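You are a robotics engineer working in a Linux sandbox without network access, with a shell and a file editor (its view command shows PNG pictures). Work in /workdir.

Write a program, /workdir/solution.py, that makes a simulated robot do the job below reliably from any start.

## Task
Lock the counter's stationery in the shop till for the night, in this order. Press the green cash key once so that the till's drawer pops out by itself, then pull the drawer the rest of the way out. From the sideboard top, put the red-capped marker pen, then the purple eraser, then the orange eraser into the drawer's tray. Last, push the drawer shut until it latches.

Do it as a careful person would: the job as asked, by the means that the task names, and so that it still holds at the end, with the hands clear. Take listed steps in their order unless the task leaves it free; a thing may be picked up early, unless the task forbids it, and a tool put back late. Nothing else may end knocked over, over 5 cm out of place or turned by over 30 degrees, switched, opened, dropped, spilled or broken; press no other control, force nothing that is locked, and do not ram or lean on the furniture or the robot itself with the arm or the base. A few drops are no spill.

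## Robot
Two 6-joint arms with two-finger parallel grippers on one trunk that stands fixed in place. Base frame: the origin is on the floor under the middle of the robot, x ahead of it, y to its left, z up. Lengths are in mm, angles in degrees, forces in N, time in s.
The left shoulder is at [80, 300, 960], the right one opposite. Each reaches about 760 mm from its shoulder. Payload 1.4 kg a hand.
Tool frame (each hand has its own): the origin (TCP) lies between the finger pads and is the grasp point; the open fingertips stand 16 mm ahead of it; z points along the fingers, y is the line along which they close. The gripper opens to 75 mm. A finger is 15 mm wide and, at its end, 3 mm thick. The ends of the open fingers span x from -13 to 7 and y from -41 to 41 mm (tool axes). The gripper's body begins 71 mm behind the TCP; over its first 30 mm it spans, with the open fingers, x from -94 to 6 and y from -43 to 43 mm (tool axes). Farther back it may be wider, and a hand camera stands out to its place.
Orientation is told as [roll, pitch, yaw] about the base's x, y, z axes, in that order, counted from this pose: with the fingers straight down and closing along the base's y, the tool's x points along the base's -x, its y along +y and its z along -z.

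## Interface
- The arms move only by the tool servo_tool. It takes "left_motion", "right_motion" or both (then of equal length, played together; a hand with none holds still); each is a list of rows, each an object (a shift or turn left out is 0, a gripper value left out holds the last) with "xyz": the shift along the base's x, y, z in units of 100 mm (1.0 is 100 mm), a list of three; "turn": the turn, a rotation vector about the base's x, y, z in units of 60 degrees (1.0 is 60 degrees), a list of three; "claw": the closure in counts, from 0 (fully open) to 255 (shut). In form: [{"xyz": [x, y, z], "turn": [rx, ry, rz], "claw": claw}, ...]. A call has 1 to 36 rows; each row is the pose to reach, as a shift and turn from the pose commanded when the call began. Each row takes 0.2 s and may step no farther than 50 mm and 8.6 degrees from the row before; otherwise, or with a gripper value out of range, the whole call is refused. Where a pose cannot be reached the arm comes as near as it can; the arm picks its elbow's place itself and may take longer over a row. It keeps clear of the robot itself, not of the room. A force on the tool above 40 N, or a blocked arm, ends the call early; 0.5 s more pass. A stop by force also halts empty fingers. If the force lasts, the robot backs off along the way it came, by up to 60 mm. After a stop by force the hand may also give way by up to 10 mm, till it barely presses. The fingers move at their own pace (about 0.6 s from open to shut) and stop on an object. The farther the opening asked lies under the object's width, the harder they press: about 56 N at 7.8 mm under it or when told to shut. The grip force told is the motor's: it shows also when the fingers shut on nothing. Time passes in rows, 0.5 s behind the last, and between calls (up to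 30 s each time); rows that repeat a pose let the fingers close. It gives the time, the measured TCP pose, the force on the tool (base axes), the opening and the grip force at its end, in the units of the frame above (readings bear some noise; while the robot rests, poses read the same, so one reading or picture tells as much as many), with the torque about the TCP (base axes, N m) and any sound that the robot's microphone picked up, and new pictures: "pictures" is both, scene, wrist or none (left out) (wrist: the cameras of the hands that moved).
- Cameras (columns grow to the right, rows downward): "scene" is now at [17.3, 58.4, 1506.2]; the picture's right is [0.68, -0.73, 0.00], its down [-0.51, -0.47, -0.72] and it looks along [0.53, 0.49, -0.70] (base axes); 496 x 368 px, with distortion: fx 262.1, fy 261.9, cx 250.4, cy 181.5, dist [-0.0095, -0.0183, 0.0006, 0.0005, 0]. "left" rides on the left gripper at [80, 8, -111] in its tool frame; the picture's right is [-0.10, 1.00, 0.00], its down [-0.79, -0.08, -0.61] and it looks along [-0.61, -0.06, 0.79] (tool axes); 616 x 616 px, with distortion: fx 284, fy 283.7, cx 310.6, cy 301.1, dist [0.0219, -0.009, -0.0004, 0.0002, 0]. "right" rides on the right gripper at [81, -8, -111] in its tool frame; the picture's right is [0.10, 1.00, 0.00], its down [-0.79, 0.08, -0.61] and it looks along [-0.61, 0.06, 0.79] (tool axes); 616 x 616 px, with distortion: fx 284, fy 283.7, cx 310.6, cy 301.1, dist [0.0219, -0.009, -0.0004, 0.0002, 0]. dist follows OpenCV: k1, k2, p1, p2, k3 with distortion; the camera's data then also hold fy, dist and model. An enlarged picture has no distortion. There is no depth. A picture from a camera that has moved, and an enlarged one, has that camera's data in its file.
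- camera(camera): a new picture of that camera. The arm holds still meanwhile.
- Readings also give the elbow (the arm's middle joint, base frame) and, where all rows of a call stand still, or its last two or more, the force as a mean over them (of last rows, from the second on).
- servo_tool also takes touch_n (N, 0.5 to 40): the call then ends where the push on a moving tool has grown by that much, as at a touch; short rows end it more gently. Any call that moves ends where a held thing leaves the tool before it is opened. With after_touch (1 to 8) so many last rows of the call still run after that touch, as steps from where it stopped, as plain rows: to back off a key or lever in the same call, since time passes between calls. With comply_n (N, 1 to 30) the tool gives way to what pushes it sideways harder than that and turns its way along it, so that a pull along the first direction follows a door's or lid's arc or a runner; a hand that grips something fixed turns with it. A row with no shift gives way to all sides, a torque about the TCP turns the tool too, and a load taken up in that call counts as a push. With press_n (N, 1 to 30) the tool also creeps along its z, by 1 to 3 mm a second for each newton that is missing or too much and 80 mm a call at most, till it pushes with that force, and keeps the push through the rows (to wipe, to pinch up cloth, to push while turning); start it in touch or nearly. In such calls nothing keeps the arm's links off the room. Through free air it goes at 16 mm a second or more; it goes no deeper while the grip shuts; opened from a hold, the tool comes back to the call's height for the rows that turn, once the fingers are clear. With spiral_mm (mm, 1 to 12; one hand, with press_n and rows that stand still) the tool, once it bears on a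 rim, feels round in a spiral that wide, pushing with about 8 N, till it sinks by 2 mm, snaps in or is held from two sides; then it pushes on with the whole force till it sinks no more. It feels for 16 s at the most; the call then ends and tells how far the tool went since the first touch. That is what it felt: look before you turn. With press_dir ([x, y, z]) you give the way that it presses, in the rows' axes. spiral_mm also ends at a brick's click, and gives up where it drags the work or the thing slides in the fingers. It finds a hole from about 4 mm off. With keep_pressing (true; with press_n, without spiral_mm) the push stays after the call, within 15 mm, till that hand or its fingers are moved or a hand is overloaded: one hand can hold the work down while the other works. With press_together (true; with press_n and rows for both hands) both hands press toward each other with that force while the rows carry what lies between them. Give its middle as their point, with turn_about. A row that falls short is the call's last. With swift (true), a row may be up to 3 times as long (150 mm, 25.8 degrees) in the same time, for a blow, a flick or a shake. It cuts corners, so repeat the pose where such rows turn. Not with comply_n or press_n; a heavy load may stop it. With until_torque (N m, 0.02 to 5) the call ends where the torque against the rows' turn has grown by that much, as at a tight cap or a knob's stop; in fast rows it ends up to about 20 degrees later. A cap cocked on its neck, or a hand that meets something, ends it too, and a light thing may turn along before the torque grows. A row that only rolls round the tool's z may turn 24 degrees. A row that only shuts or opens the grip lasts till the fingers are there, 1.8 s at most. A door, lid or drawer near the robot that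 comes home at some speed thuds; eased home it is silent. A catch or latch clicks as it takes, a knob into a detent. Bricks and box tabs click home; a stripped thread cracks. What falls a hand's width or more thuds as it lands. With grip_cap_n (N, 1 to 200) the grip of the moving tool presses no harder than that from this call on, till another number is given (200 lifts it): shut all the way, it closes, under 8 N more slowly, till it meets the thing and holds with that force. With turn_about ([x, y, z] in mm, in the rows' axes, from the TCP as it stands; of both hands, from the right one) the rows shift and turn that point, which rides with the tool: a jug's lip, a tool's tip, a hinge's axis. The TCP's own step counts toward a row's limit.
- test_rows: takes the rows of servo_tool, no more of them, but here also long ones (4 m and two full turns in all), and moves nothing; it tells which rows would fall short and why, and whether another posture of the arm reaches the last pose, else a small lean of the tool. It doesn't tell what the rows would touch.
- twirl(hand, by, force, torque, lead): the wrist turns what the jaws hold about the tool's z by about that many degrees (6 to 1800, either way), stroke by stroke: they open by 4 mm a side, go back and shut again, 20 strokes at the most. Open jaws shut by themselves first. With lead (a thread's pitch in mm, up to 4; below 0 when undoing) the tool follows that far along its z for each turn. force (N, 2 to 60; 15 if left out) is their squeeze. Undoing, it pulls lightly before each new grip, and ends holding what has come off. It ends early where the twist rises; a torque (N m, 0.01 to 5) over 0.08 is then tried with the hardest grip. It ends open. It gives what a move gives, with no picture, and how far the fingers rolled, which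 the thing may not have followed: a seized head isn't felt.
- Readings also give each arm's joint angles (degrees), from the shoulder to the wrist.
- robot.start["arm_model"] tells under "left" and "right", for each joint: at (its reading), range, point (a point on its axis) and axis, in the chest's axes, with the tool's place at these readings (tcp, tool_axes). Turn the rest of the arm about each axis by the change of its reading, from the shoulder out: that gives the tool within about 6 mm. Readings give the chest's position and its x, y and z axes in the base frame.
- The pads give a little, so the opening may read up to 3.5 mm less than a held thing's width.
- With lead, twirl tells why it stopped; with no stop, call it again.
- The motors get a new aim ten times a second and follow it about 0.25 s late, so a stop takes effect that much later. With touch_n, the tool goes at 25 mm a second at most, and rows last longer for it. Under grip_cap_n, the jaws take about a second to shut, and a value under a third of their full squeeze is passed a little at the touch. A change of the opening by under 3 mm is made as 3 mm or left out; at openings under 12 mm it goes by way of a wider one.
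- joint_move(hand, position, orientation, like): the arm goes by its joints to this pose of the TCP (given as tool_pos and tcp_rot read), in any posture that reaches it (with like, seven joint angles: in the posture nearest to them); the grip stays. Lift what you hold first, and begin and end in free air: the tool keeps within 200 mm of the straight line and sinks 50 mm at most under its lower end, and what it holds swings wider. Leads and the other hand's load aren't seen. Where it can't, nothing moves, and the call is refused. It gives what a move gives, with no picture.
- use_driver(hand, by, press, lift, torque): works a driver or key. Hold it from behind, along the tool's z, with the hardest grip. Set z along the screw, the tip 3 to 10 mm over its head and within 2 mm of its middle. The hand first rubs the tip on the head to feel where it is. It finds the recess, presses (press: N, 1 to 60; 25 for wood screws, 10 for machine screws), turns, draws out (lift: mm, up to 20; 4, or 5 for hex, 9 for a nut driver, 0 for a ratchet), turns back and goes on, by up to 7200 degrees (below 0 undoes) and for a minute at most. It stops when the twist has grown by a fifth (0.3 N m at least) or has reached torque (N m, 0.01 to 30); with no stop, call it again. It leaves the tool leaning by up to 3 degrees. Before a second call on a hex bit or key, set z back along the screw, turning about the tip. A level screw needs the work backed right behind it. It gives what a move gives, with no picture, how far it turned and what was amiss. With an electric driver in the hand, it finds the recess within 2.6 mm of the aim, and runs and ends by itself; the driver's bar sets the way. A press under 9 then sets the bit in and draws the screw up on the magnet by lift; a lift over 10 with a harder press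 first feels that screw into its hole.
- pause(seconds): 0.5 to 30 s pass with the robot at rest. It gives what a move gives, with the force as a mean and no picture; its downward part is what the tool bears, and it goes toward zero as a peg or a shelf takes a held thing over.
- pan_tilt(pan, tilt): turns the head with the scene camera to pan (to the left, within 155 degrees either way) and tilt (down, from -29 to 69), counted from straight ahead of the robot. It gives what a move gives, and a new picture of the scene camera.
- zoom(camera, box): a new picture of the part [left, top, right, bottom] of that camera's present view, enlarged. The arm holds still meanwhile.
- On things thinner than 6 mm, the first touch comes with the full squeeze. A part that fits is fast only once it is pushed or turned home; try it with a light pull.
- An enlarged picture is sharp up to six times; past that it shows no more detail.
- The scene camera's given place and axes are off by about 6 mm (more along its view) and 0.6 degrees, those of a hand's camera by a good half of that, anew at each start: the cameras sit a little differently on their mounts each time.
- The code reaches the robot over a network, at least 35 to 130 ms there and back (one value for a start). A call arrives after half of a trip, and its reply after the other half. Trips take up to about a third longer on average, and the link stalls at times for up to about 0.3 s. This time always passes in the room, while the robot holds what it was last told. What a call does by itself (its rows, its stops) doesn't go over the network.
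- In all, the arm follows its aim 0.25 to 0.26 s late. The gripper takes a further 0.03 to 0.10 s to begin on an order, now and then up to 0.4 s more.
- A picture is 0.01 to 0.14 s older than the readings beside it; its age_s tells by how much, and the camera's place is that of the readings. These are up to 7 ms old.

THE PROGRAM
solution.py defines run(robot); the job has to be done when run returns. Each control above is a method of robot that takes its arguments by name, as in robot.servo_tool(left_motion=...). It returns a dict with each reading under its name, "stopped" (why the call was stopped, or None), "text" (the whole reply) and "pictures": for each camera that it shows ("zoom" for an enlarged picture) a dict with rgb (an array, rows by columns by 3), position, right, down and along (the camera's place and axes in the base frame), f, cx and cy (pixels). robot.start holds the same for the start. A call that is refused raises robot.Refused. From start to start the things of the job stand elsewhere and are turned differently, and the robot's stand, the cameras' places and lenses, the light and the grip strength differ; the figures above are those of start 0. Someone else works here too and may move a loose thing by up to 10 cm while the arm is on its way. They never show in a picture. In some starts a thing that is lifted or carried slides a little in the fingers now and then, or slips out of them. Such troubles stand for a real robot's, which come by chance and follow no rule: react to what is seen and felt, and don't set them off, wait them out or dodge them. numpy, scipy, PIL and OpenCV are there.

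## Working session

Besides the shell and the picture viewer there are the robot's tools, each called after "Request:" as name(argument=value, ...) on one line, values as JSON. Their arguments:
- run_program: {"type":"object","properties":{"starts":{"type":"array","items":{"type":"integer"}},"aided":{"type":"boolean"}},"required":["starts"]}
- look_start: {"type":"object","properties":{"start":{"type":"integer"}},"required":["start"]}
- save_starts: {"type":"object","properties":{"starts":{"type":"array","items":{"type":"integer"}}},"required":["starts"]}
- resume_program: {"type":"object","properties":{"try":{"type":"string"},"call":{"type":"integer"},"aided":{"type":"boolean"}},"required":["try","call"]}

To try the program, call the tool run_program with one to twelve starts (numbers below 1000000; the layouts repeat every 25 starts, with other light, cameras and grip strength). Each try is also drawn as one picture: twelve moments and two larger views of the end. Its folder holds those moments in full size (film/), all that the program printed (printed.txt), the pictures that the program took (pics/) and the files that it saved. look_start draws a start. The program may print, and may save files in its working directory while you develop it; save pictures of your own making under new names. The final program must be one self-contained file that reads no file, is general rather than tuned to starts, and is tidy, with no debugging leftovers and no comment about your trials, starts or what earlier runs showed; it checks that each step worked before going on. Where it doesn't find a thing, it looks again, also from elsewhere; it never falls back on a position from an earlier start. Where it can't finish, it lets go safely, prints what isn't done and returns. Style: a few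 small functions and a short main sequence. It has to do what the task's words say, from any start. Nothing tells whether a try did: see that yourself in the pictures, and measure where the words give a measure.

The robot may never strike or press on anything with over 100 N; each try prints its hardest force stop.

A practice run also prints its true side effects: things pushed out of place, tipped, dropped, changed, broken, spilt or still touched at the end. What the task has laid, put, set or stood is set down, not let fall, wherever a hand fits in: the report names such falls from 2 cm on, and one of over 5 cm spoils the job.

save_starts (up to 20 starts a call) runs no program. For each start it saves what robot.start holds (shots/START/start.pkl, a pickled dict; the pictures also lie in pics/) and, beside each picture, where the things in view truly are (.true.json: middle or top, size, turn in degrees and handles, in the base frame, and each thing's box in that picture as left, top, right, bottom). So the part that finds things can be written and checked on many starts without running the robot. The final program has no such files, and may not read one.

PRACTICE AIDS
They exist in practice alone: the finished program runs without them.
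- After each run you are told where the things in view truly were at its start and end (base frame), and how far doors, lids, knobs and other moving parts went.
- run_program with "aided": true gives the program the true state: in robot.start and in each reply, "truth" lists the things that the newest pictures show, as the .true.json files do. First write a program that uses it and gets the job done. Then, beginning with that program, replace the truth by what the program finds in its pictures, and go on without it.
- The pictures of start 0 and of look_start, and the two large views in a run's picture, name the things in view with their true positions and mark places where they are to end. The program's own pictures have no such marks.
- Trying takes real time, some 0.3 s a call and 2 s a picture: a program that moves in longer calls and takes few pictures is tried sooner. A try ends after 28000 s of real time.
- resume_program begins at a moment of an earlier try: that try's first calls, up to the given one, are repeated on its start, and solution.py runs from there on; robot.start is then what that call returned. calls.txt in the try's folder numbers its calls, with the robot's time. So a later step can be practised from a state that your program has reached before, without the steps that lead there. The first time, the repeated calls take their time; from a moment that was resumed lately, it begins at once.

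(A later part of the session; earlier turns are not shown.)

```bash
cd /workdir && wc -l src/*.py solution.py && cat build.sh
```

```text
    89 src/a_head.py
   117 src/b_kin.py
   296 src/c_world.py
   195 src/d_vision.py
   135 src/e_arm.py
   286 src/f_job.py
    12 src/z_dev.py
  1130 solution.py
  2260 total
#!/bin/sh
# dev build: with logging;  ./build.sh final : clean file
cd /workdir/src
if [ "$1" = final ]; then cat a_head.py b_kin.py c_world.py d_vision.py e_arm.py f_job.py | grep -v '#DEV' > ../solution.py
else cat a_head.py z_dev.py b_kin.py c_world.py d_vision.py e_arm.py f_job.py > ../solution.py; fi
python3 -c "import runpy; runpy.run_path('/workdir/solution.py')"
```

```bash
cd /workdir && cat src/a_head.py src/b_kin.py src/c_world.py
```

```text
"""Lock the stationery in the shop till: open the drawer, put three things in, shut it.

The head camera finds the till and the things, a search over hand poses picks a hand and a way to
reach each place, the hand camera corrects the last stretch, and heights are found by touch.
Lengths are in mm and angles in degrees. A pose is (TCP position, tool axes) in the base frame.
"""
import itertools
from collections import namedtuple

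import cv2
import numpy as np
from scipy.optimize import differential_evolution, minimize
from scipy.spatial.transform import Rotation

# The arms. Their joints are heading, shoulder, elbow, wrist pitch, wrist yaw and roll.
SIDE = {'left': 1, 'right': -1}
UPPER_ARM, FOREARM, FOREARM_BEND, WRIST, HAND, CRANK = 264.0, 252.3, 13.76, 73.9, 166.4, 43.9
JOINT_RANGE = np.array([[-148, -88, 2, -88, -88, -118], [148, 118, 160, 88, 88, 118]])
LONGEST_SPAN = UPPER_ARM + FOREARM - 8
PARKED = np.array([128, 15, 72, 82, 0, 0])
UP = np.array([0.0, 0.0, 1.0])
DOWN = np.diag([-1.0, 1.0, -1.0])

# The hand in tool axes: a finger's outline (x, thickness, z) and the rest as balls (x, y, z, radius).
FINGER = np.array([(6, 0, 16), (-4, 3, 16), (6, 3, 16), (6, 6, 0), (6, 12, -15), (6, 20, -30), (6, 28, -45),
                   (6, 28, -62), (-20, 6, 1), (-36, 12, -14), (-54, 20, -29), (-75, 26, -42), (-94, 28, -52),
                   (-22, 20, -30), (-20, 28, -47), (-48, 28, -47)], float)
PALM = np.array([(x, y, -74, 7) for x in (0, -30, -60, -88) for y in (-37, 37)]
                + [(0, 0, -74, 7), (-85, 0, -90, 14), (-44, 0, -105, 30), (-44, 0, -140, 32),
                   (-44, 0, -170, 42), (15, 0, -111, 7), (45, 0, -111, 7)], float)
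FINGERTIP = np.array([2.0, 0.0, 16.0])
CAMERA, SIGHT = np.array([80.0, 0.0, -111.0]), np.array([-0.17, 0.0, 0.98])
GRIPPER_IN_VIEW = np.s_[470:600, 240:400]
PINCH = np.array([0.0, 0.0, 10.0])
FULL_OPENING, HOVER, NEAR, SWING_ROOM = 75, 85, 40, 60

# The sideboard's height, and the till in its own axes: x into it, y to its left, z up from the middle of its foot.
TOP_Z = 800.0
KEY_TOP, KEY_X, KEY_PITCH = 138, -70, 56
CASH_KEY = np.array([KEY_X, -2 * KEY_PITCH, KEY_TOP], float)
TRAVEL, FRONT_X, FRONT_THICKNESS, FRONT_BOTTOM, FRONT_TOP = 150, -182, 10, 11, 84
TRAY_X, TRAY_Y, TRAY_FLOOR = (-171, -61), 145, 16
SPACE_X, SPACE_Y, WALL_X, HANDY_X = (-186, 130), (170, 560), 200, -85

# Colours: (hue, its spread, least saturation), or for the pale ones (most saturation, width in pixels of the
# surroundings, and the brightness against those from which they begin to count and count fully).
HUES = {'red': (-1, 14, 0.55), 'orange': (24, 10, 0.66), 'amber': (42, 12, 0.55), 'green': (125, 52, 0.17),
        'blue': (235, 35, 0.25), 'purple': (285, 36, 0.23)}
WHITES = {'white': (0.36, 151, 1.15, 1.65), 'ivory': (0.5, 85, 1.04, 1.16)}
DECK_TINT, GRIPPER_TINT = np.array([1.07, 1, 0.85]), np.array([1.04, 1, 0.93])
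TRIAL_GAINS = np.array([(1, 1, 1), (1.14, 1, 0.91), (0.88, 1, 1.1), (1.08, 1, 1.08)])

Thing = namedtuple('Thing', 'size model')
Sighting = namedtuple('Sighting', 'place yaw share')
Box = namedtuple('Box', 'centre half yaw margin')
Grasp = namedtuple('Grasp', 'pose opening width load cost')
Plan = namedtuple('Plan', 'cost hand values floor', defaults=[None])


class Failed(Exception):
    """A step of the job could not be done."""


# ---------------------------------------------------------------- models: convex parts, each of one colour

def block(x, y, z):
    return np.array(list(itertools.product(x, y, z)), float)


def rod(x, radius):
    return np.array([(end, radius * np.cos(a), radius * np.sin(a)) for end in x for a in np.arange(12) * np.pi / 6])


def eraser(colour):
    return Thing((62, 22, 12), ((colour, block((-30, 8), (-11.3, 11.3), (-5.5, 5.5))),
                                ('white', block((8, 30), (-10.4, 10.4), (-5.7, 5.7))),
                                ('white', block((-30.5, -30), (-10, 10), (-5, 5)))))


KEYS = (('green', block((-18.6, 18.6), (-18.6, 18.6), (-8.5, 0))),
        ('amber', block((-18.6, 18.6), (37.4, 74.6), (-8.5, 0))))
KEY_ROW = KEYS + (('ivory', block((-18, 18), (94, 242), (-1, 0))),)
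LAST_KEY = (('ivory', block((-18.3, 18.3), (-18.3, 18.3), (-4, 0))),)
PEN = Thing((135, 18, 18), (('red', rod((-67, -19), 9)), ('white', rod((-19, 60), 8.4)), ('red', rod((60, 67), 8.4))))
THINGS = {'marker pen': PEN, 'purple eraser': eraser('purple'), 'orange eraser': eraser('orange')}
ROBOT_PLATE = Box(np.array([0.0, 0.0, 860.0]), np.array([175.0, 420.0, 45.0]), 0, 30)
BELOW_TOP = Box(np.array([0.0, 0.0, TOP_Z - 500]), np.array([2000.0, 2000.0, 500.0]), 0, 20)


# ---------------------------------------------------------------- geometry

def turn(axes, *angles):
    """Rotation(s) about the named moving axes, one after the other."""
    total = np.eye(3)
    for axis, angle in zip(axes, angles):
        cross = np.cross(np.eye(3), np.eye(3)['XYZ'.index(axis)])
        angle = np.radians(angle)[..., None, None]
        total = total @ (np.eye(3) + np.sin(angle) * cross + (1 - np.cos(angle)) * (cross @ cross))
    return total


def tool_axes(heading, tilt, lean):
    """Fingers tilted from straight down toward the heading, closing across it at a slope of lean."""
    return turn('ZXY', heading, lean, -tilt) @ DOWN


def wrap(angle, period=360):
    return (angle + period / 2) % period - period / 2


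def box_corners(box, wider=0):
    return box.centre + (block((-1, 1), (-1, 1), (-1, 1)) * (box.half + wider)) @ turn('Z', box.yaw).T


def shoulder(hand):
    return np.array([60.0, 300.0 * SIDE[hand], 960.0])


def forward(hand, joints):
    """The pose(s) for these joint angles."""
    heading, upper, elbow, pitch, yaw, roll = np.moveaxis(joints, -1, 0)
    links = ((20, 90), (UPPER_ARM, upper), (FOREARM, upper + elbow - FOREARM_BEND), (WRIST, upper + elbow + pitch))
    wrist = shoulder(hand) + sum(length * turn('ZY', heading, angle)[..., 2] for length, angle in links)
    axes = turn('ZY', heading, upper + elbow + pitch) @ turn('XZ', yaw, roll)
    return wrist + axes @ [CRANK, 0, HAND], axes


def inverse(hand, place, axes):
    """Joint angles for the pose(s), and how far the elbow could still stretch."""
    x, y, z = np.moveaxis(place - axes @ [CRANK, 0, HAND] - shoulder(hand), -1, 0)
    heading = np.degrees(np.arctan2(y, x))
    local = turn('Z', -heading) @ axes
    pitch = np.arctan2(local[..., 0, 2], local[..., 2, 2]) % (2 * np.pi)
    yaw = -np.arcsin(np.clip(local[..., 1, 2], -1, 1))
    roll = np.arctan2(local[..., 1, 0], local[..., 1, 1])
    out, up = np.hypot(x, y) - 20 - WRIST * np.sin(pitch), z - WRIST * np.cos(pitch)
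    span = np.hypot(out, up)
    reached = np.clip(span, 50, LONGEST_SPAN)
    elbow = np.arccos((reached ** 2 - UPPER_ARM ** 2 - FOREARM ** 2) / (2 * UPPER_ARM * FOREARM))
    upper = np.arctan2(out, up) - np.arctan2(FOREARM * np.sin(elbow), UPPER_ARM + FOREARM * np.cos(elbow))
    angles = np.degrees(np.stack([np.radians(heading), upper, elbow, pitch - upper - elbow, yaw, roll], -1))
    return angles + [0, 0, FOREARM_BEND, -FOREARM_BEND, 0, 0], LONGEST_SPAN - span


def carried(place, axes, points):
    """Points given in the axes of the pose(s), in the base frame."""
    return place[..., None, :] + points @ np.swapaxes(axes, -1, -2)


def finger_points(opening):
    right = FINGER + np.multiply.outer(opening, [[0, 0.5, 0]])
    return np.concatenate([right, right * [1, -1, 1]], -2)


def hand_balls(hand, place, axes, opening):
    """Centres and radii of balls that cover the fingers, the hand, its camera and the wrist.
    They swell toward the back, since the hand never stands at quite the angle that it reads."""
    palm = np.vstack([PALM, (80, 8 * SIDE[hand], -111, 13)])
    joints = inverse(hand, place, axes)[0]
    link = turn('ZY', joints[..., 0], joints[..., 1:4].sum(-1))
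    wrist = carried(place - axes @ [CRANK, 0, HAND], link, np.array([(-70, 0, 0), (0, 0, -WRIST)]))
    centres = [carried(place, axes, finger_points(opening)), carried(place, axes, palm[:, :3]), wrist]
    slack = 0.04 * np.linalg.norm(FINGER - FINGERTIP, axis=1)
    return np.concatenate(centres, -2), np.r_[slack, slack, palm[:, 3] + 4, 45, 50]


def gaps(centres, radii, boxes):
    """The least distance from the balls to each box, as a share of the margin that it asks for."""
    x, y, z = np.moveaxis(centres, -1, 0).astype(np.float32)
    shares = []
    for centre, half, yaw, margin in boxes:
        cos, sin = float(np.cos(np.radians(yaw))), float(np.sin(np.radians(yaw)))
        dx, dy, dz = x - float(centre[0]), y - float(centre[1]), z - float(centre[2])
        a, b, c = (abs(d) - float(h) for d, h in zip((cos * dx + sin * dy, cos * dy - sin * dx, dz), half))
        outside = np.sqrt(np.maximum(a, 0) ** 2 + np.maximum(b, 0) ** 2 + np.maximum(c, 0) ** 2)
        shares.append((outside + np.minimum(np.maximum(np.maximum(a, b), c), 0) - radii).min(-1) / margin)
    return np.stack(shares, -1)


def penalty(share):
    """Nothing while a margin is kept, a little as it shrinks and much when it is all but gone."""
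    return 2 * np.clip(1 - share, 0, 1) ** 2 + 30 * np.maximum(0.2 - share, 0)


def strain(hand, place, axes, opening, boxes, floor=TOP_Z):
    """How near the pose(s) are to the arm's limits, to the boxes and, fingers apart, to the floor."""
    joints, stretch = inverse(hand, place, axes)
    room = np.minimum(joints - JOINT_RANGE[0], JOINT_RANGE[1] - joints).min(-1)
    centres, radii = hand_balls(hand, place, axes, opening)
    height = (centres[..., 2] - radii)[..., 2 * len(FINGER):].min(-1) - floor
    return (penalty(stretch / 20) + penalty(room / 15) + penalty(height / 25)
            + penalty(gaps(centres, radii, boxes + [ROBOT_PLATE])).sum(-1))


def search(cost, bounds, hands=SIDE, sectors=1):
    """The hand and the values within the bounds for which cost(hand, *values) is least.
    The first value's range is searched sector by sector."""
    plans = []
    for hand, sector in itertools.product(hands, itertools.pairwise(np.linspace(*bounds[0], sectors + 1))):
        best = differential_evolution(lambda values: cost(hand, *values), [sector] + bounds[1:], popsize=14, tol=0,
                                      maxiter=10 * len(bounds), strategy='randtobest1bin', recombination=0.9,
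                                      vectorized=True, updating='deferred', polish=False, seed=0)
        plans.append(Plan(best.fun, hand, best.x))
    return min(plans)


# ---------------------------------------------------------------- what stands on the sideboard

class Counter:
    """The till's place, its drawer, and the boxes that the hands have to keep off."""

    def __init__(self, origin, yaw):
        self.origin, self.yaw, self.axes = origin, yaw, turn('Z', yaw)
        self.drawer = 0.0
        self.things, self.stowed = {}, set()
        self.clutter = []

    def at(self, x, y, z):
        return self.origin + np.stack(np.broadcast_arrays(x, y, z), -1) @ self.axes.T

    def local(self, point):
        return (point - self.origin) @ self.axes

    def box(self, x, y, z, margin=20):
        return Box(self.at(np.mean(x), np.mean(y), np.mean(z)), np.ptp([x, y, z], axis=1) / 2, self.yaw, margin)

    def till(self):
        """Foot, key deck, the keys but the cash key, display, and the wall behind."""
        return [self.box((-170, 170), (-165, 165), (0, 90)), self.box((-150, 165), (-155, 155), (90, 125), 15),
                self.box((-90, -50), (-76, 132), (125, KEY_TOP)), self.box((50, 165), (-155, 155), (125, 205)),
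                self.box((WALL_X, 1000), (-1000, 1000), (0, 1000))]

    def cash_key(self):
        return self.box((-90, -50), (-132, -92), (125, KEY_TOP))

    def drawer_front(self, out):
        return self.box((FRONT_X - out, FRONT_X + FRONT_THICKNESS - out), (-163, 163), (0, FRONT_TOP))

    def drawer_walls(self, out):
        """The tray's two sides, and the part of the drawer behind it."""
        front, back = TRAY_X[0] - out, TRAY_X[1] - out
        return [self.box((front, back), (side * TRAY_Y, side * (TRAY_Y + 7)), (0, 66)) for side in (1, -1)] + [
            self.box((back, TRAY_X[1]), (-TRAY_Y - 7, TRAY_Y + 7), (0, 66))]

    def tray(self):
        return self.box(np.subtract(TRAY_X, self.drawer), (-TRAY_Y, TRAY_Y), (TRAY_FLOOR, 60))

    def slide_drawer(self, out):
        for name in self.stowed:
            box = self.things[name]
            self.things[name] = box._replace(centre=box.centre - (out - self.drawer) * self.axes[:, 0])
        self.drawer = out

    def note(self, name, seen):
        """If the thing was seen, remember where it lies and whether both of its ends are in the tray."""
        if seen is None:
            return
        print('   seen', name, self.local(seen.place), round(seen.yaw), round(seen.share, 2), 'base', seen.place)  #DEV
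        box = Box(seen.place, np.array(THINGS[name].size) / 2, seen.yaw, 10)
        ends = box.centre + np.outer([-1, 1], turn('Z', box.yaw)[:, 0]) * (box.half[0] - 10)
        inside = np.all(abs((ends - self.tray().centre) @ self.axes)[:, :2] < self.tray().half[:2] + 6)
        self.things[name] = box
        self.stowed = self.stowed | {name} if inside else self.stowed - {name}

    def loose(self, but=None):
        return self.clutter + [box for name, box in self.things.items() if name != but]

    def everything(self, but=None):
        return (self.till() + [self.cash_key(), self.drawer_front(self.drawer)] + self.drawer_walls(self.drawer)
                + self.loose(but))


# ---------------------------------------------------------------- choosing the hand's poses

def by_tip(tip, axes):
    """The pose with the fingertips at that place."""
    return tip - axes @ FINGERTIP, axes


def backed_off(pose, distance=50):
    """The pose from which to come in: above it and a little behind."""
    place, axes = pose
    way = UP - 0.4 * axes[..., 2]
    return place + distance * way / np.linalg.norm(way, axis=-1, keepdims=True), axes


def plan_press(counter):
    """Shut fingertips on the cash key, with room for the key's stroke and the drawer's jump."""
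    boxes = counter.till() + counter.loose() + [counter.box((FRONT_X - TRAVEL, -170), (-163, 163), (0, FRONT_TOP))]

    def pose(heading, tilt, roll, dx, dy):
        axes = tool_axes(heading, tilt, 0) @ turn('Z', roll)
        return by_tip(counter.at(CASH_KEY[0] + dx, CASH_KEY[1] + dy, KEY_TOP), axes)

    def cost(hand, heading, tilt, roll, dx, dy):
        place, axes = pose(heading, tilt, roll, dx, dy)
        return (strain(hand, place - 3 * UP, axes, 0, boxes) + strain(hand, *backed_off((place, axes)), 0, boxes)
                + ((tilt - 25) / 60) ** 2 + (roll / 150) ** 2 + (dx ** 2 + dy ** 2) / 10 ** 2)

    plan = search(cost, [(-120, 120), (0, 80), (-65, 65), (-13, 13), (-13, 13)])
    return plan, pose(*plan.values)


def plan_pull(counter, opening):
    """Fingers astride the top edge of the drawer's front."""
    def pose(out, y, heading, tilt, lean):
        axes = tool_axes(counter.yaw + 90 * np.sign(heading), tilt, lean)
        return by_tip(counter.at(FRONT_X + FRONT_THICKNESS / 2 - out, y, FRONT_TOP - 25), axes)

    def cost(hand, y, heading, tilt, lean):
        poses = [(out, pose(out, y, heading, tilt, lean)) for out in (counter.drawer, TRAVEL)]
        return (sum(strain(hand, *p, opening, counter.till() + counter.drawer_walls(out)) for out, p in poses)
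                + strain(hand, *backed_off(poses[0][1]), opening, counter.till())
                + (y / 120) ** 2 + ((tilt - 10) / 40) ** 2 + (lean / 8) ** 2)

    plan = search(cost, [(-110, 110), (-1, 1), (-10, 45), (-12, 12)])
    return plan, pose(counter.drawer, *plan.values)


def plan_push(counter):
    """Shut fingertips against the drawer's face, from wide open to a little past shut."""
    boxes = counter.till()[1:] + counter.loose()

    def pose(out, y, swivel, tilt, roll):
        return by_tip(counter.at(FRONT_X - out, y, 50), tool_axes(counter.yaw + swivel, tilt, 0) @ turn('Z', roll))

    def cost(hand, y, swivel, tilt, roll):
        poses = [pose(out, y, swivel, tilt, roll) for out in (counter.drawer + 40, -25)]
        return (sum(strain(hand, *p, 0, boxes, TOP_Z - 20) for p in poses)
                + (y / 120) ** 2 + (swivel / 25) ** 2 + ((tilt - 55 + abs(roll) / 6) / 10) ** 2 + (roll / 120) ** 2)

    plan = search(cost, [(-110, 110), (-35, 35), (35, 65), (-100, 100)])
    return plan, pose(counter.drawer, *plan.values)


def plan_look(counter, point):
    """A hand's camera over the point, looking down as steeply as it can."""
    def pose(heading, tilt, distance):
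        axes = tool_axes(heading, tilt, 0)
        return point - axes @ CAMERA - distance[..., None] * (axes @ SIGHT), axes

    def cost(hand, heading, tilt, distance):
        return (strain(hand, *pose(heading, tilt, distance), FULL_OPENING, counter.everything(), TOP_Z + 100)
                + ((tilt + 10) / 30) ** 2 + ((distance - 260) / 60) ** 2)

    plan = search(cost, [(-120, 120), (-10, 50), (230, 330)])
    return plan, pose(*plan.values)


def resting(pinch, axes, points, floor):
    """The pose with the pinch over that place and the lowest of the tool's points on the floor."""
    place = pinch - axes @ PINCH
    return place + np.multiply.outer(floor - carried(place, axes, points)[..., 2].min(-1), UP), axes


def grasp_on(lying, heading, tilt, lean, shift, spare):
    """A pinch across a thing or, if it is short enough, from end to end; it turns in line with the jaws."""
    length, breadth, height = 2 * lying.half
    endwise = (abs(wrap(heading - lying.yaw, 180)) > 55) & (length < FULL_OPENING - 10)
    skew = wrap(heading - lying.yaw - 90 * endwise, 180)
    along, width = np.where(endwise, breadth, length), np.where(endwise, length, breadth)
    offset = shift * (along / 2 - 8)
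    axes = tool_axes(heading, tilt, lean)
    pinch = lying.centre + turn('Z', heading - skew)[..., 0] * offset[..., None]
    pose = resting(pinch, axes, finger_points(width), lying.centre[2] - height / 2)
    outline = block(np.linspace(-1, 1, 7), (-1, 1), (-1, 1)) * lying.half
    middle = pinch - turn('Z', heading)[..., 0] * offset[..., None]
    load = (carried(middle, turn('Z', heading + 90 * endwise), outline) - pose[0][..., None, :]) @ axes
    slant = np.radians(np.minimum(abs(skew), 60))
    opening = np.minimum(width / np.cos(slant) + 12 * np.tan(slant) + spare, FULL_OPENING)
    on_corner = np.maximum(abs(offset) + width / 2 * np.tan(slant) + 11 - along / 2, 0)
    cost = ((tilt - 10) / 60) ** 2 + (lean * width / 220) ** 2 + (skew / np.where(endwise, 10, 16)) ** 2
    cost += (shift / 0.6) ** 2 + (on_corner / 2) ** 2 + 2.5 * endwise + ((36 - spare) / 18) ** 2
    return Grasp(pose, opening, width, load, cost)


def rake_on(counter, lying, heading, tilt, lean):
    """Fingers a little apart on the sideboard behind a thing, and the shift that draws it out to the front."""
    axes, outline, (x, y, _) = tool_axes(heading, tilt, lean), box_corners(lying), counter.local(lying.centre)
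    behind = counter.local(outline)[:, 0].max() + 12
    pose = resting(counter.at(behind, y, 0), axes, finger_points(14), TOP_Z)
    cost = (2 + (wrap(lying.yaw - counter.yaw - 90, 180) / 22) ** 2 + (max(HANDY_X + 60 - x, 0) / 5) ** 2
            + ((heading - counter.yaw) / 20) ** 2 + ((tilt - 20) / 30) ** 2 + (lean / 15) ** 2)
    load = (outline - pose[0][..., None, :]) @ axes
    return Grasp(pose, 14, 0, load, cost), (HANDY_X - behind + 20) * counter.axes[:, 0]


def laid_at(counter, grasp, floor, x, y, heading, tilt, lean):
    """The pose that rests the held thing on the floor with its middle at x, y of the till."""
    axes = tool_axes(heading, tilt, lean)
    pinch = counter.at(x, y, 0) + (axes @ (PINCH - grasp.load.mean(-2))[..., None])[..., 0]
    return resting(pinch, axes, np.concatenate([grasp.load, finger_points(grasp.width)], -2), floor)


def screening(lying, pose, boxes):
    """How much the boxes come between the hand's camera and the thing: 0 for a clear view, about 1 for none."""
    sight = lying.centre + (carried(*pose, CAMERA[None]) - lying.centre) * np.linspace(0.2, 0.9, 8)[:, None]
    return np.clip(0.6 - gaps(sight, 0, boxes).min(-1), 0, 1.2)


def lookouts(hand, lying, grasp, boxes):
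    """A pose above the grasp from which the hand's camera sees the thing and, if it does so too, a nearer one."""
    (place, axes), near = backed_off(grasp.pose, HOVER), backed_off(grasp.pose, NEAR)
    shifts = block(range(-60, 61, 20), range(-60, 61, 20), (0, 20, 40))
    costs = (strain(hand, place + shifts, axes, grasp.opening, boxes) + (shifts ** 2).sum(1) / 70 ** 2
             + 8 * screening(lying, (place + shifts, axes), boxes))
    return [(place + shifts[costs.argmin()], axes)] + ([near] if screening(lying, near, boxes) < 0.35 else [])


def lifted(hand, counter, pose, boxes):
    """Where to lift a thing to: clear of the boxes, and in from the sideboard's edge so that it cannot fall off."""
    place, axes = backed_off(pose)
    shifts = block(range(0, 81, 10), range(0, 41, 10), [0]) @ counter.axes.T
    x, y, _ = counter.local(place + shifts + axes @ PINCH).T
    costs = (sum(strain(hand, pose[0] + share * (place + shifts - pose[0]), axes, 25, boxes) for share in (0.5, 1))
             + (y[0] > SPACE_Y[0]) * (np.maximum(SPACE_X[0] + 65 - x, 0) / 25) ** 2 + (shifts ** 2).sum(1) / 100 ** 2)
    return place + shifts[costs.argmin()]


def snagging(counter, grasp):
    """A finger beyond the sideboard's edge catches on it as it closes, unless it stands higher than the other."""
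    tips = counter.local(carried(*grasp.pose, finger_points(grasp.opening)[..., ::len(FINGER), :]))
    beyond = np.diff(np.clip((SPACE_X[0] + 4 - tips[..., 0]) / 10, 0, 1))[..., 0]
    slope = np.diff(tips[..., 2])[..., 0] / grasp.opening
    return 3 * np.maximum(abs(beyond) - beyond * slope / 0.13, 0) ** 2


def taking_cost(hand, lying, grasp, boxes):
    """How hard it is to come in to this grasp and to see the thing on the way."""
    floor, poses = lying.centre[2] - lying.half[2], [backed_off(grasp.pose, distance) for distance in (0, 25, 50)]
    return (grasp.cost + 1.5 * screening(lying, poses[-1], boxes)
            + sum(strain(hand, *pose, grasp.opening, boxes, floor) for pose in poses) / 2)


def laying_cost(hand, grasp, pose, floor, boxes):
    """How hard it is to come down to this pose, and how far the thing would lie from flat and free there."""
    load = carried(*pose, grasp.load)
    fall = load[..., 2].mean(-1) - floor - np.ptp(carried(*grasp.pose, grasp.load)[..., 2], axis=-1) / 2
    footprints = [Box(box.centre, box.half + 30 * UP, box.yaw, box.margin + 10) for box in boxes]
    return ((fall / 10) ** 2 + penalty(gaps(load, 0, footprints)).sum(-1)
            + sum(strain(hand, *p, np.minimum(grasp.width + 14, FULL_OPENING), boxes, floor)
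                  for p in (pose, (pose[0] + 45 * UP, pose[1]), (pose[0] + 90 * UP, pose[1]))) / 2)


def tray_site(counter):
    """The tray's floor, the area on it and the cost of each spot.
    The first thing goes toward the front and the second to the back right, which leaves room for the third."""
    middle = np.mean(TRAY_X) - counter.drawer
    best_x, best_y, x_range, y_range = ((-25, 0, 18, 500), (25, -70, 25, 60), (0, 0, 60, 500))[len(counter.stowed)]

    def cost(x, y):
        return ((x - middle - best_x) / x_range) ** 2 + ((y - best_y) / y_range) ** 2

    return TOP_Z + TRAY_FLOOR, [(middle - 30, middle + 30), (-110, 110)], cost


def handy_site(counter):
    """The same for the sideboard beside the till, best where a hand reaches both it and the tray with ease."""
    tray = counter.at(np.mean(TRAY_X) - counter.drawer, 60, 0)

    def stretch(x, y):
        return np.min([sum(np.maximum(np.linalg.norm((place - shoulder(hand))[..., :2], axis=-1) - 500, 0)
                           for place in (counter.at(x, y, 0), tray)) for hand in SIDE], 0) / 25

    return TOP_Z, [(-145, -40), (225, 420)], stretch


def repeating(hand, values, missed):
    """How much this grasp is like those of the plans that have missed."""
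    return 2 * sum(np.exp(-(((np.transpose(values[:3]) - plan.values[:3]) / 12) ** 2).sum(-1))
                   for plan in missed if plan.hand == hand)


def plan_carry(counter, name, site, missed):
    """A grasp and a place to lay the thing, chosen together since the grasp limits the laying."""
    lying, boxes = counter.things[name], counter.everything(but=name)
    floor, area, site_cost = site

    def cost(hand, *values):
        grasp = grasp_on(lying, *values[:5])
        pose = laid_at(counter, grasp, floor, *values[5:])
        return (taking_cost(hand, lying, grasp, boxes) + snagging(counter, grasp) + repeating(hand, values, missed)
                + laying_cost(hand, grasp, pose, floor, boxes) + site_cost(*values[5:7]) + (values[9] / 20) ** 2)

    near = [hand for hand in SIDE if np.linalg.norm(lying.centre - shoulder(hand)) < 760] or SIDE
    grasping, laying = [(-170, 170), (-20, 58), (-20, 20), (-1, 1), (9, 36)], [(-170, 170), (-20, 55), (-25, 25)]
    return search(cost, grasping + area + laying, near, sectors=4)._replace(floor=floor)


def plan_rake(counter, name, missed):
    """A way to draw the thing out of a place that is too narrow for a grasp."""
    lying, boxes = counter.things[name], counter.everything(but=name)

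    def cost(hand, *values):
        rake, way = rake_on(counter, lying, *values)
        return (taking_cost(hand, lying, rake, boxes) + repeating(hand, values, missed)
                + sum(laying_cost(hand, rake, (rake.pose[0] + share * way, rake.pose[1]), TOP_Z, boxes)
                      for share in (0.5, 1)) / 2)

    return search(cost, [(counter.yaw - 30, counter.yaw + 30), (0, 55), (-15, 15)])
```

```bash
cd /workdir && cat src/d_vision.py src/e_arm.py
```

```text
# ---------------------------------------------------------------- seeing

def ramp(values, start, end):
    return np.clip((values - start) / (end - start), 0, 1)


def white_balance(pixels, tint):
    """Gains for red, green and blue that give these pixels the tint that they are known to have."""
    colour = pixels.mean((0, 1)) + 1e-3
    return np.clip(tint * colour[1] / colour, 0.7, 1.4)


class View:
    """A picture without distortion, its camera, and how much each pixel looks like each colour."""

    def __init__(self, picture, gains=1, shift=0):
        self.origin = np.array(picture['position'], float) + shift
        self.axes = np.array([picture[name] for name in ('right', 'down', 'along')], float)
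        fx, fy = picture['f'], picture.get('fy', picture['f'])
        self.lens = np.array([[fx, 0, picture['cx']], [0, fy, picture['cy']], [0, 0, 1]])
        rgb = cv2.undistort(picture['rgb'], self.lens, np.array(picture.get('dist', np.zeros(5)), float))
        self.rgb = rgb = cv2.GaussianBlur(np.float32(np.minimum(rgb / 255 * gains, 1)), (0, 0), 0.7)
        hue, saturation, value = cv2.split(cv2.cvtColor(rgb, cv2.COLOR_RGB2HSV))
        self.redness = np.log((rgb[..., 0] + 0.02) / (rgb[..., 1] + 0.02))
        self.colours, self.hidden = {}, np.zeros(hue.shape, bool)
        for name, (middle, spread, least) in HUES.items():
            likeness = (ramp(abs(wrap(hue - middle)), spread + 3, spread - 3) * ramp(value, 0.06, 0.14)
                        * ramp(saturation, least - 0.07, least + 0.07))
            self.colours[name] = cv2.morphologyEx(likeness, cv2.MORPH_CLOSE, np.ones((5, 5)))
        for name, (most, window, dim, bright) in WHITES.items():
            around = cv2.medianBlur(np.uint8(255 * rgb.min(-1)), window) / 255
            self.colours[name] = (ramp(saturation, most + 0.06, most - 0.06)
                                  * ramp((rgb.min(-1) + 0.03) / (around + 0.03), dim, bright))

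    def pixels(self, points):
        seen = (points - self.origin) @ self.axes.T @ self.lens.T
        return seen[..., :2] / np.maximum(seen[..., 2:], 20)

    def sample(self, image, grid):
        """The image's values where it shows this grid of points."""
        return cv2.remap(image.astype(np.float32), self.pixels(grid).astype(np.float32), None, cv2.INTER_LINEAR)

    def paint(self, solids):
        """A picture that holds at each pixel the number, from 1 on, of the convex solid seen there."""
        canvas = np.zeros(self.redness.shape, np.uint8)
        for index in np.argsort([-np.linalg.norm(points.mean(0) - self.origin) for points in solids]):
            outline = cv2.convexHull(np.int32(16 * self.pixels(solids[index])))
            cv2.fillConvexPoly(canvas, outline, int(index) + 1, shift=4)
        return canvas

    def agreement(self, model, place, yaw):
        """For each part of the model, how many pixels it covers there and how many of them have its colour."""
        axes = turn('Z', yaw)
        canvas = self.paint([carried(place, axes, points) for _, points in model])
        left, top, width, height = cv2.boundingRect(canvas)
        window = np.s_[top:top + height, left:left + width]
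        masks = [(canvas[window] == index + 1, self.colours[colour][window]) for index, (colour, _) in enumerate(model)]
        return np.array([(mask.sum(), likeness[mask].sum()) for mask, likeness in masks]).T

    def spill(self, model, place, yaw):
        """How much of the model's hues lies just outside it, where there should be none."""
        covered = self.paint([carried(place, turn('Z', yaw), points) for _, points in model])
        ring = (cv2.dilate(covered, np.ones((17, 17))) > 0) & (cv2.dilate(covered, np.ones((7, 7))) == 0) & ~self.hidden
        return max(self.colours[colour][ring].sum() * (colour in HUES) for colour, _ in model) / (ring.sum() + 1)

    def hide(self, box):
        """What lies behind this box may have any colour."""
        self.hidden = self.paint([box_corners(box)]) > 0
        for likeness in self.colours.values():
            likeness[self.hidden] = 0.45

    def rays_to(self, colour):
        """The directions from the camera to the largest patches of that colour."""
        _, _, stats, middles = cv2.connectedComponentsWithStats(np.uint8(self.colours[colour] > 0.5))
        areas = stats[:, cv2.CC_STAT_AREA]
        rays = [np.linalg.solve(self.lens, [*middles[label], 1]) @ self.axes
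                for label in np.argsort(-areas)[:20] if label and areas[label] > 15]
        return [ray / np.linalg.norm(ray) for ray in rays]


def fit(view, model, start, expected, doubt):
    """Move the model's x, y, z and yaw until its colours lie on the picture's, but not far beyond their doubt."""
    weights = np.array([0.5 if colour == 'white' else 1 for colour, _ in model])
    scale = view.agreement(model, start[:3], start[3])[0] @ weights + 1

    def misfit(values):
        covered, agreeing = view.agreement(model, values[:3], values[3])
        return (covered / 2 - agreeing) @ weights / scale + 0.015 * np.sum(((values - expected) / doubt) ** 2)

    for reach in (6, 2):
        simplex = np.vstack([start, start + np.diag(np.minimum(doubt, reach))])
        options = {'initial_simplex': simplex, 'xatol': 0.1, 'fatol': 1e-3}
        start = minimize(misfit, start, method='Nelder-Mead', options=options).x
    covered, agreeing = view.agreement(model, start[:3], start[3])
    colours = np.array([colour for colour, _ in model])
    parts = [colours == colour for colour in colours if colour != 'white'] + [...]
    share = min(agreeing[part].sum() / (covered[part].sum() + 10) for part in parts)
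    return Sighting(start[:3], start[3], share - view.spill(model, start[:3], start[3]))


def best_of(sightings, least):
    return max((seen for seen in sightings if seen and seen.share > least), key=lambda seen: seen.share, default=None)


def find(view, model, height, allowed, least=0.55, rise=0.1):
    """The model, lying at this height at any allowed patch of its first colour; None if it isn't there."""
    colour, lead = model[0][0], model[0][1].mean(0)

    def share(guess):
        covered, agreeing = view.agreement(model, guess[:3], guess[3])
        return (agreeing / (covered + 30)).sum() - 2 * view.spill(model, guess[:3], guess[3])

    drop = height + lead[2] - view.origin[2]
    spots = [view.origin + ray * drop / ray[2] for ray in view.rays_to(colour) if ray[2] < 0]
    guesses = [max((np.r_[spot - turn('Z', yaw) @ lead, yaw] for yaw in range(-180, 180, 15)), key=share)
               for spot in spots if allowed(spot)]
    return best_of((fit(view, model, guess, guess, np.array([50, 50, rise, 50]))
                    for guess in sorted(guesses, key=share)[-2:]), least)


def find_near(view, model, place, yaw, doubt):
    """The model close to where it is expected, as a hand's camera has it; None if it isn't there."""
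    colour, lead = model[0][0], place + turn('Z', yaw) @ model[0][1].mean(0) - view.origin
    shifts = [ray * np.linalg.norm(lead) - lead for ray in view.rays_to(colour)]
    return best_of((fit(view, model, np.r_[place + shift, yaw], np.r_[place, yaw], np.array([doubt, doubt, doubt, 4]))
                    for shift in shifts if np.linalg.norm(shift) < 3 * doubt), 0.4)


def till_at(view, key):
    """The till with its cash key as sighted, and by how much the camera must be higher than it is said to be
    for the row of keys to have its length. None if the row's last key isn't there."""
    first, last = (key.place + steps * KEY_PITCH * turn('Z', key.yaw)[:, 1] for steps in (0.5, 4))
    last = fit(view, LAST_KEY, np.r_[last, key.yaw], np.r_[last, key.yaw], np.array([20, 20, 0.1, 2]))
    row = last.place - first
    scale, yaw = 3.5 * KEY_PITCH / np.linalg.norm(row), np.degrees(np.arctan2(-row[0], row[1]))
    if last.share < 0.5 or abs(scale - 1) > 0.08:
        return None
    x, y, z = view.origin + scale * (first - view.origin) - turn('Z', yaw) @ (CASH_KEY + [0, KEY_PITCH / 2, 0])
    return Counter(np.array([x, y, TOP_Z]), yaw), TOP_Z - z


def drawer_opening(view, counter):
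    """How far the drawer is out: below its grey front the picture turns brown across the whole width."""
    outs = np.arange(-25.0, TRAVEL + 30)
    strip = view.sample(view.redness, counter.at(FRONT_X - outs[:, None], np.linspace(-150, 150, 76), FRONT_BOTTOM))
    profile = np.percentile(strip, 15, axis=1)
    rise = np.convolve(profile, np.r_[np.ones(7), 0, -np.ones(7)] / 7, 'valid')
    first = np.argmax(rise > 0.7 * rise.max())
    return outs[7 + first + rise[first:first + 7].argmax()] if rise.max() > 0.07 else None


def clutter(view, counter, known):
    """Boxes round whatever else is not bare wood. What the picture allows to be tall is taken for a cash box,
    with a handle on its lid and a key in its front."""
    x, y = np.mgrid[SPACE_X[0]:SPACE_X[1]:2, SPACE_Y[0]:SPACE_Y[1]:2]
    wood = np.median(view.sample(view.redness, counter.at(x, y, 0))[x < 0])
    solids = [box_corners(box, 3) for box in counter.till() + known]
    other = (view.redness < wood - 0.07) & (view.colours['blue'] < 0.1) & (view.paint(solids) == 0)

    def patches(height, least):
        mask = np.all([view.sample(other, counter.at(x, y, z)) > 0.5 for z in (0, height)], axis=0)
        mask = cv2.morphologyEx(np.uint8(mask), cv2.MORPH_CLOSE, np.ones((3, 3)))
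        count, labels = cv2.connectedComponents(cv2.morphologyEx(mask, cv2.MORPH_OPEN, np.ones((least, least))))
        return [np.percentile([x[labels == n], y[labels == n]], [0, 100], axis=1).T for n in range(1, count)]

    boxes = [counter.box(xs, ys, (0, 2), 4) for xs, ys in patches(0, 5)]
    for xs, ys in patches(66, 19):
        boxes += [counter.box(xs + [-8, 60], ys, (0, 77)), counter.box(xs[0] + [50, 100], ys + [55, -55], (0, 102)),
                  counter.box(xs[0] + [-44, 0], ys.mean() + [-16, 12], (0, 48))]
    return boxes


class Head:
    """The head camera. Its colours and its given place are a little off; gains and shift make up for that."""

    def __init__(self, robot):
        self.robot, self.picture = robot, robot.start['pictures']['scene']
        self.gains, self.shift = np.ones(3), np.zeros(3)

    def turn(self, pan, tilt):
        self.picture = self.robot.pan_tilt(pan=float(pan), tilt=float(tilt))['pictures']['scene']
        return View(self.picture, self.gains, self.shift)

    def face(self, point):
        x, y, z = point - self.picture['position']
        self.turn(*np.degrees([np.arctan2(y, x), np.arctan2(-z, np.hypot(x, y))]))

    def zoom(self, point, radius):
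        view = View(self.picture, self.gains, self.shift)
        half = np.array([4 / 3, 1]) * radius * self.picture['f'] / ((point - view.origin) @ view.axes[2])
        box = np.clip([view.pixels(point) - half, view.pixels(point) + half], 0, view.redness.shape[::-1])
        reply = self.robot.zoom(camera='scene', box=box.astype(int).ravel().tolist())
        return View(reply['pictures']['zoom'], self.gains, self.shift)


# ---------------------------------------------------------------- moving an arm

def turn_between(axes, target):
    return Rotation.from_matrix(target @ axes.T).as_rotvec(degrees=True)


def turned(axes, vector):
    return Rotation.from_rotvec(vector, degrees=True).as_matrix() @ axes


def between(pose, target, step=30):
    """Poses on the straight way to the target, a row's length apart."""
    shift, twist = target[0] - pose[0], turn_between(pose[1], target[1])
    count = int(max(np.linalg.norm(shift) / step, np.linalg.norm(twist) / 7)) + 1
    return [(pose[0] + share * shift, turned(pose[1], share * twist)) for share in np.arange(1, count + 1) / count]


def joint_path(hand, stops):
    """Poses on the way through these joint angles, a row's length apart."""
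    poses = []
    for start, end in itertools.pairwise(stops):
        place, axes = forward(hand, np.linspace(start, end, 21))
        rows = max(np.linalg.norm(np.diff(place, axis=0), axis=1).max() / 45,
                   max(np.linalg.norm(turn_between(a, b)) for a, b in itertools.pairwise(axes)) / 8) * 20
        poses += zip(*forward(hand, np.linspace(start, end, int(rows) + 2)[1:]))
    return poses


class Arm:
    """One arm. Its joints are soft, so the pose it is aimed at and the pose it reads are kept apart.
    Its error is what has to be added to a place for the hand to truly get there."""

    def __init__(self, robot, hand):
        self.robot, self.hand, self.reply = robot, hand, robot.start
        self.aim, self.error = self.pose, np.zeros(3)
        self.gains = white_balance(robot.start['pictures'][hand]['rgb'][GRIPPER_IN_VIEW], GRIPPER_TINT)

    @property
    def pose(self):
        axes = Rotation.from_euler('xyz', self.reply[f'{self.hand}_tcp_rot'], degrees=True).as_matrix() @ DOWN
        return np.array(self.reply[f'{self.hand}_tool_pos']), axes

    @property
    def opening(self):
        return self.reply[f'{self.hand}_gripper_width']

    @property
    def holding(self):
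        return self.opening > 5 and self.reply[f'{self.hand}_grasp_force'] > 10

    @property
    def clicked(self):
        return 'click' in str(self.reply.get('heard'))

    def play(self, poses, opening=None):
        """Go through the poses; False if the robot ended the move early."""
        for first in range(0, len(poses), 20):
            part = [forward(self.hand, np.clip(inverse(self.hand, *pose)[0], *JOINT_RANGE))
                    for pose in poses[first:first + 20]]
            rows = [{'xyz': ((place - self.aim[0]) / 100).tolist(),
                     'turn': (turn_between(self.aim[1], axes) / 60).tolist()} for place, axes in part]
            if opening is not None:
                rows[0]['claw'] = int(255 * (1 - min(opening / FULL_OPENING, 1)))
            self.reply = self.robot.servo_tool(**{f'{self.hand}_motion': rows})
            self.aim = self.pose if self.reply['stopped'] else part[-1]
            log(self)  #DEV
            if self.reply['stopped']:
                return False
        return True

    def grip(self, opening):
        self.play([self.aim], opening)

    def line(self, pose, step=30):
        return self.play(between(self.aim, pose, step))

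    def shift(self, vector, step=30):
        return self.line((self.aim[0] + vector, self.aim[1]), step)

    def feel(self, through, way, lag, beyond):
        """Creep along the line through that point, and at most so far beyond it, until something clicks or holds
        the tool back by lag more than the joints' friction does. Tells how far short of the point it ended."""
        friction = abs(way[2]) * np.linalg.norm((through - shoulder(self.hand))[:2]) / 45
        before = np.inf
        while (short := (through - self.pose[0]) @ way) > -beyond:
            if (self.aim[0] - self.pose[0]) @ way > friction + lag + np.clip(short - 3, 0, 8):
                break
            aside = np.clip(0.6 * (through - self.pose[0] - short * way), -2.5, 2.5) * (before - short > 2)
            before = short
            if not self.play([(self.aim[0] + 4 * way + aside, self.aim[1])]) or self.clicked:
                break
        return (through - self.pose[0]) @ way

    def lower(self, pose, lag, beyond):
        """Come down to the pose, the last stretch by feel."""
        self.line((pose[0] + 12 * UP, pose[1]), 15)
        return self.feel(pose[0], -UP, lag, beyond)

    def travel(self, pose, boxes, opening=None, load=np.empty((0, 3))):
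        """Swing to the pose by the joints, leaning back from the shoulder at both ends to pass well over the boxes."""
        start, end = (inverse(self.hand, *p)[0] for p in (self.aim, pose))
        width = self.opening if opening is None else max(opening, self.opening)
        boxes = [box._replace(margin=SWING_ROOM) for box in boxes + [ROBOT_PLATE, BELOW_TOP]]

        def stops(lifts):
            return [start, start - [0, lifts[0], 0, 0, 0, 0], end - [0, lifts[1], 0, 0, 0, 0], end]

        def room(first, last):
            place, axes = forward(self.hand, np.linspace(first, last, 40))
            centres, radii = hand_balls(self.hand, place, axes, width)
            centres = np.concatenate([centres, carried(place, axes, load)], 1)
            return gaps(centres, np.r_[radii, np.zeros(len(load))], boxes)

        def cost(lifts):
            rising, swinging, sinking = (room(*pair) for pair in itertools.pairwise(stops(lifts)))
            lacks = 1 - swinging, np.minimum(rising[0], 0.5) - rising, np.minimum(sinking[-1], 0.5) - sinking
            return np.maximum(np.max(lacks, axis=1), 0).sum() + sum(lifts) / 100

        lifts = min(itertools.product((0, 3, 6, 10, 15, 22, 32), repeat=2), key=cost)
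        print('   travel', lifts, round(cost(lifts) - sum(lifts) / 100, 2))  #DEV
        return self.play(joint_path(self.hand, stops(lifts)), opening)

    def park(self, boxes):
        """Out to the side and clear of the head camera's view."""
        pose = forward(self.hand, PARKED * [SIDE[self.hand], 1, 1, 1, 1, 1])
        if np.linalg.norm(self.pose[0] - pose[0]) > 50:
            self.line(backed_off(self.aim, 40))
            self.travel(pose, boxes)
            if np.linalg.norm(self.pose[0] - pose[0]) > 10 or np.linalg.norm(turn_between(self.pose[1], pose[1])) > 3:
                self.aim = self.pose

    def view(self):
        return View(self.robot.camera(camera=self.hand)['pictures'][self.hand], self.gains)
```

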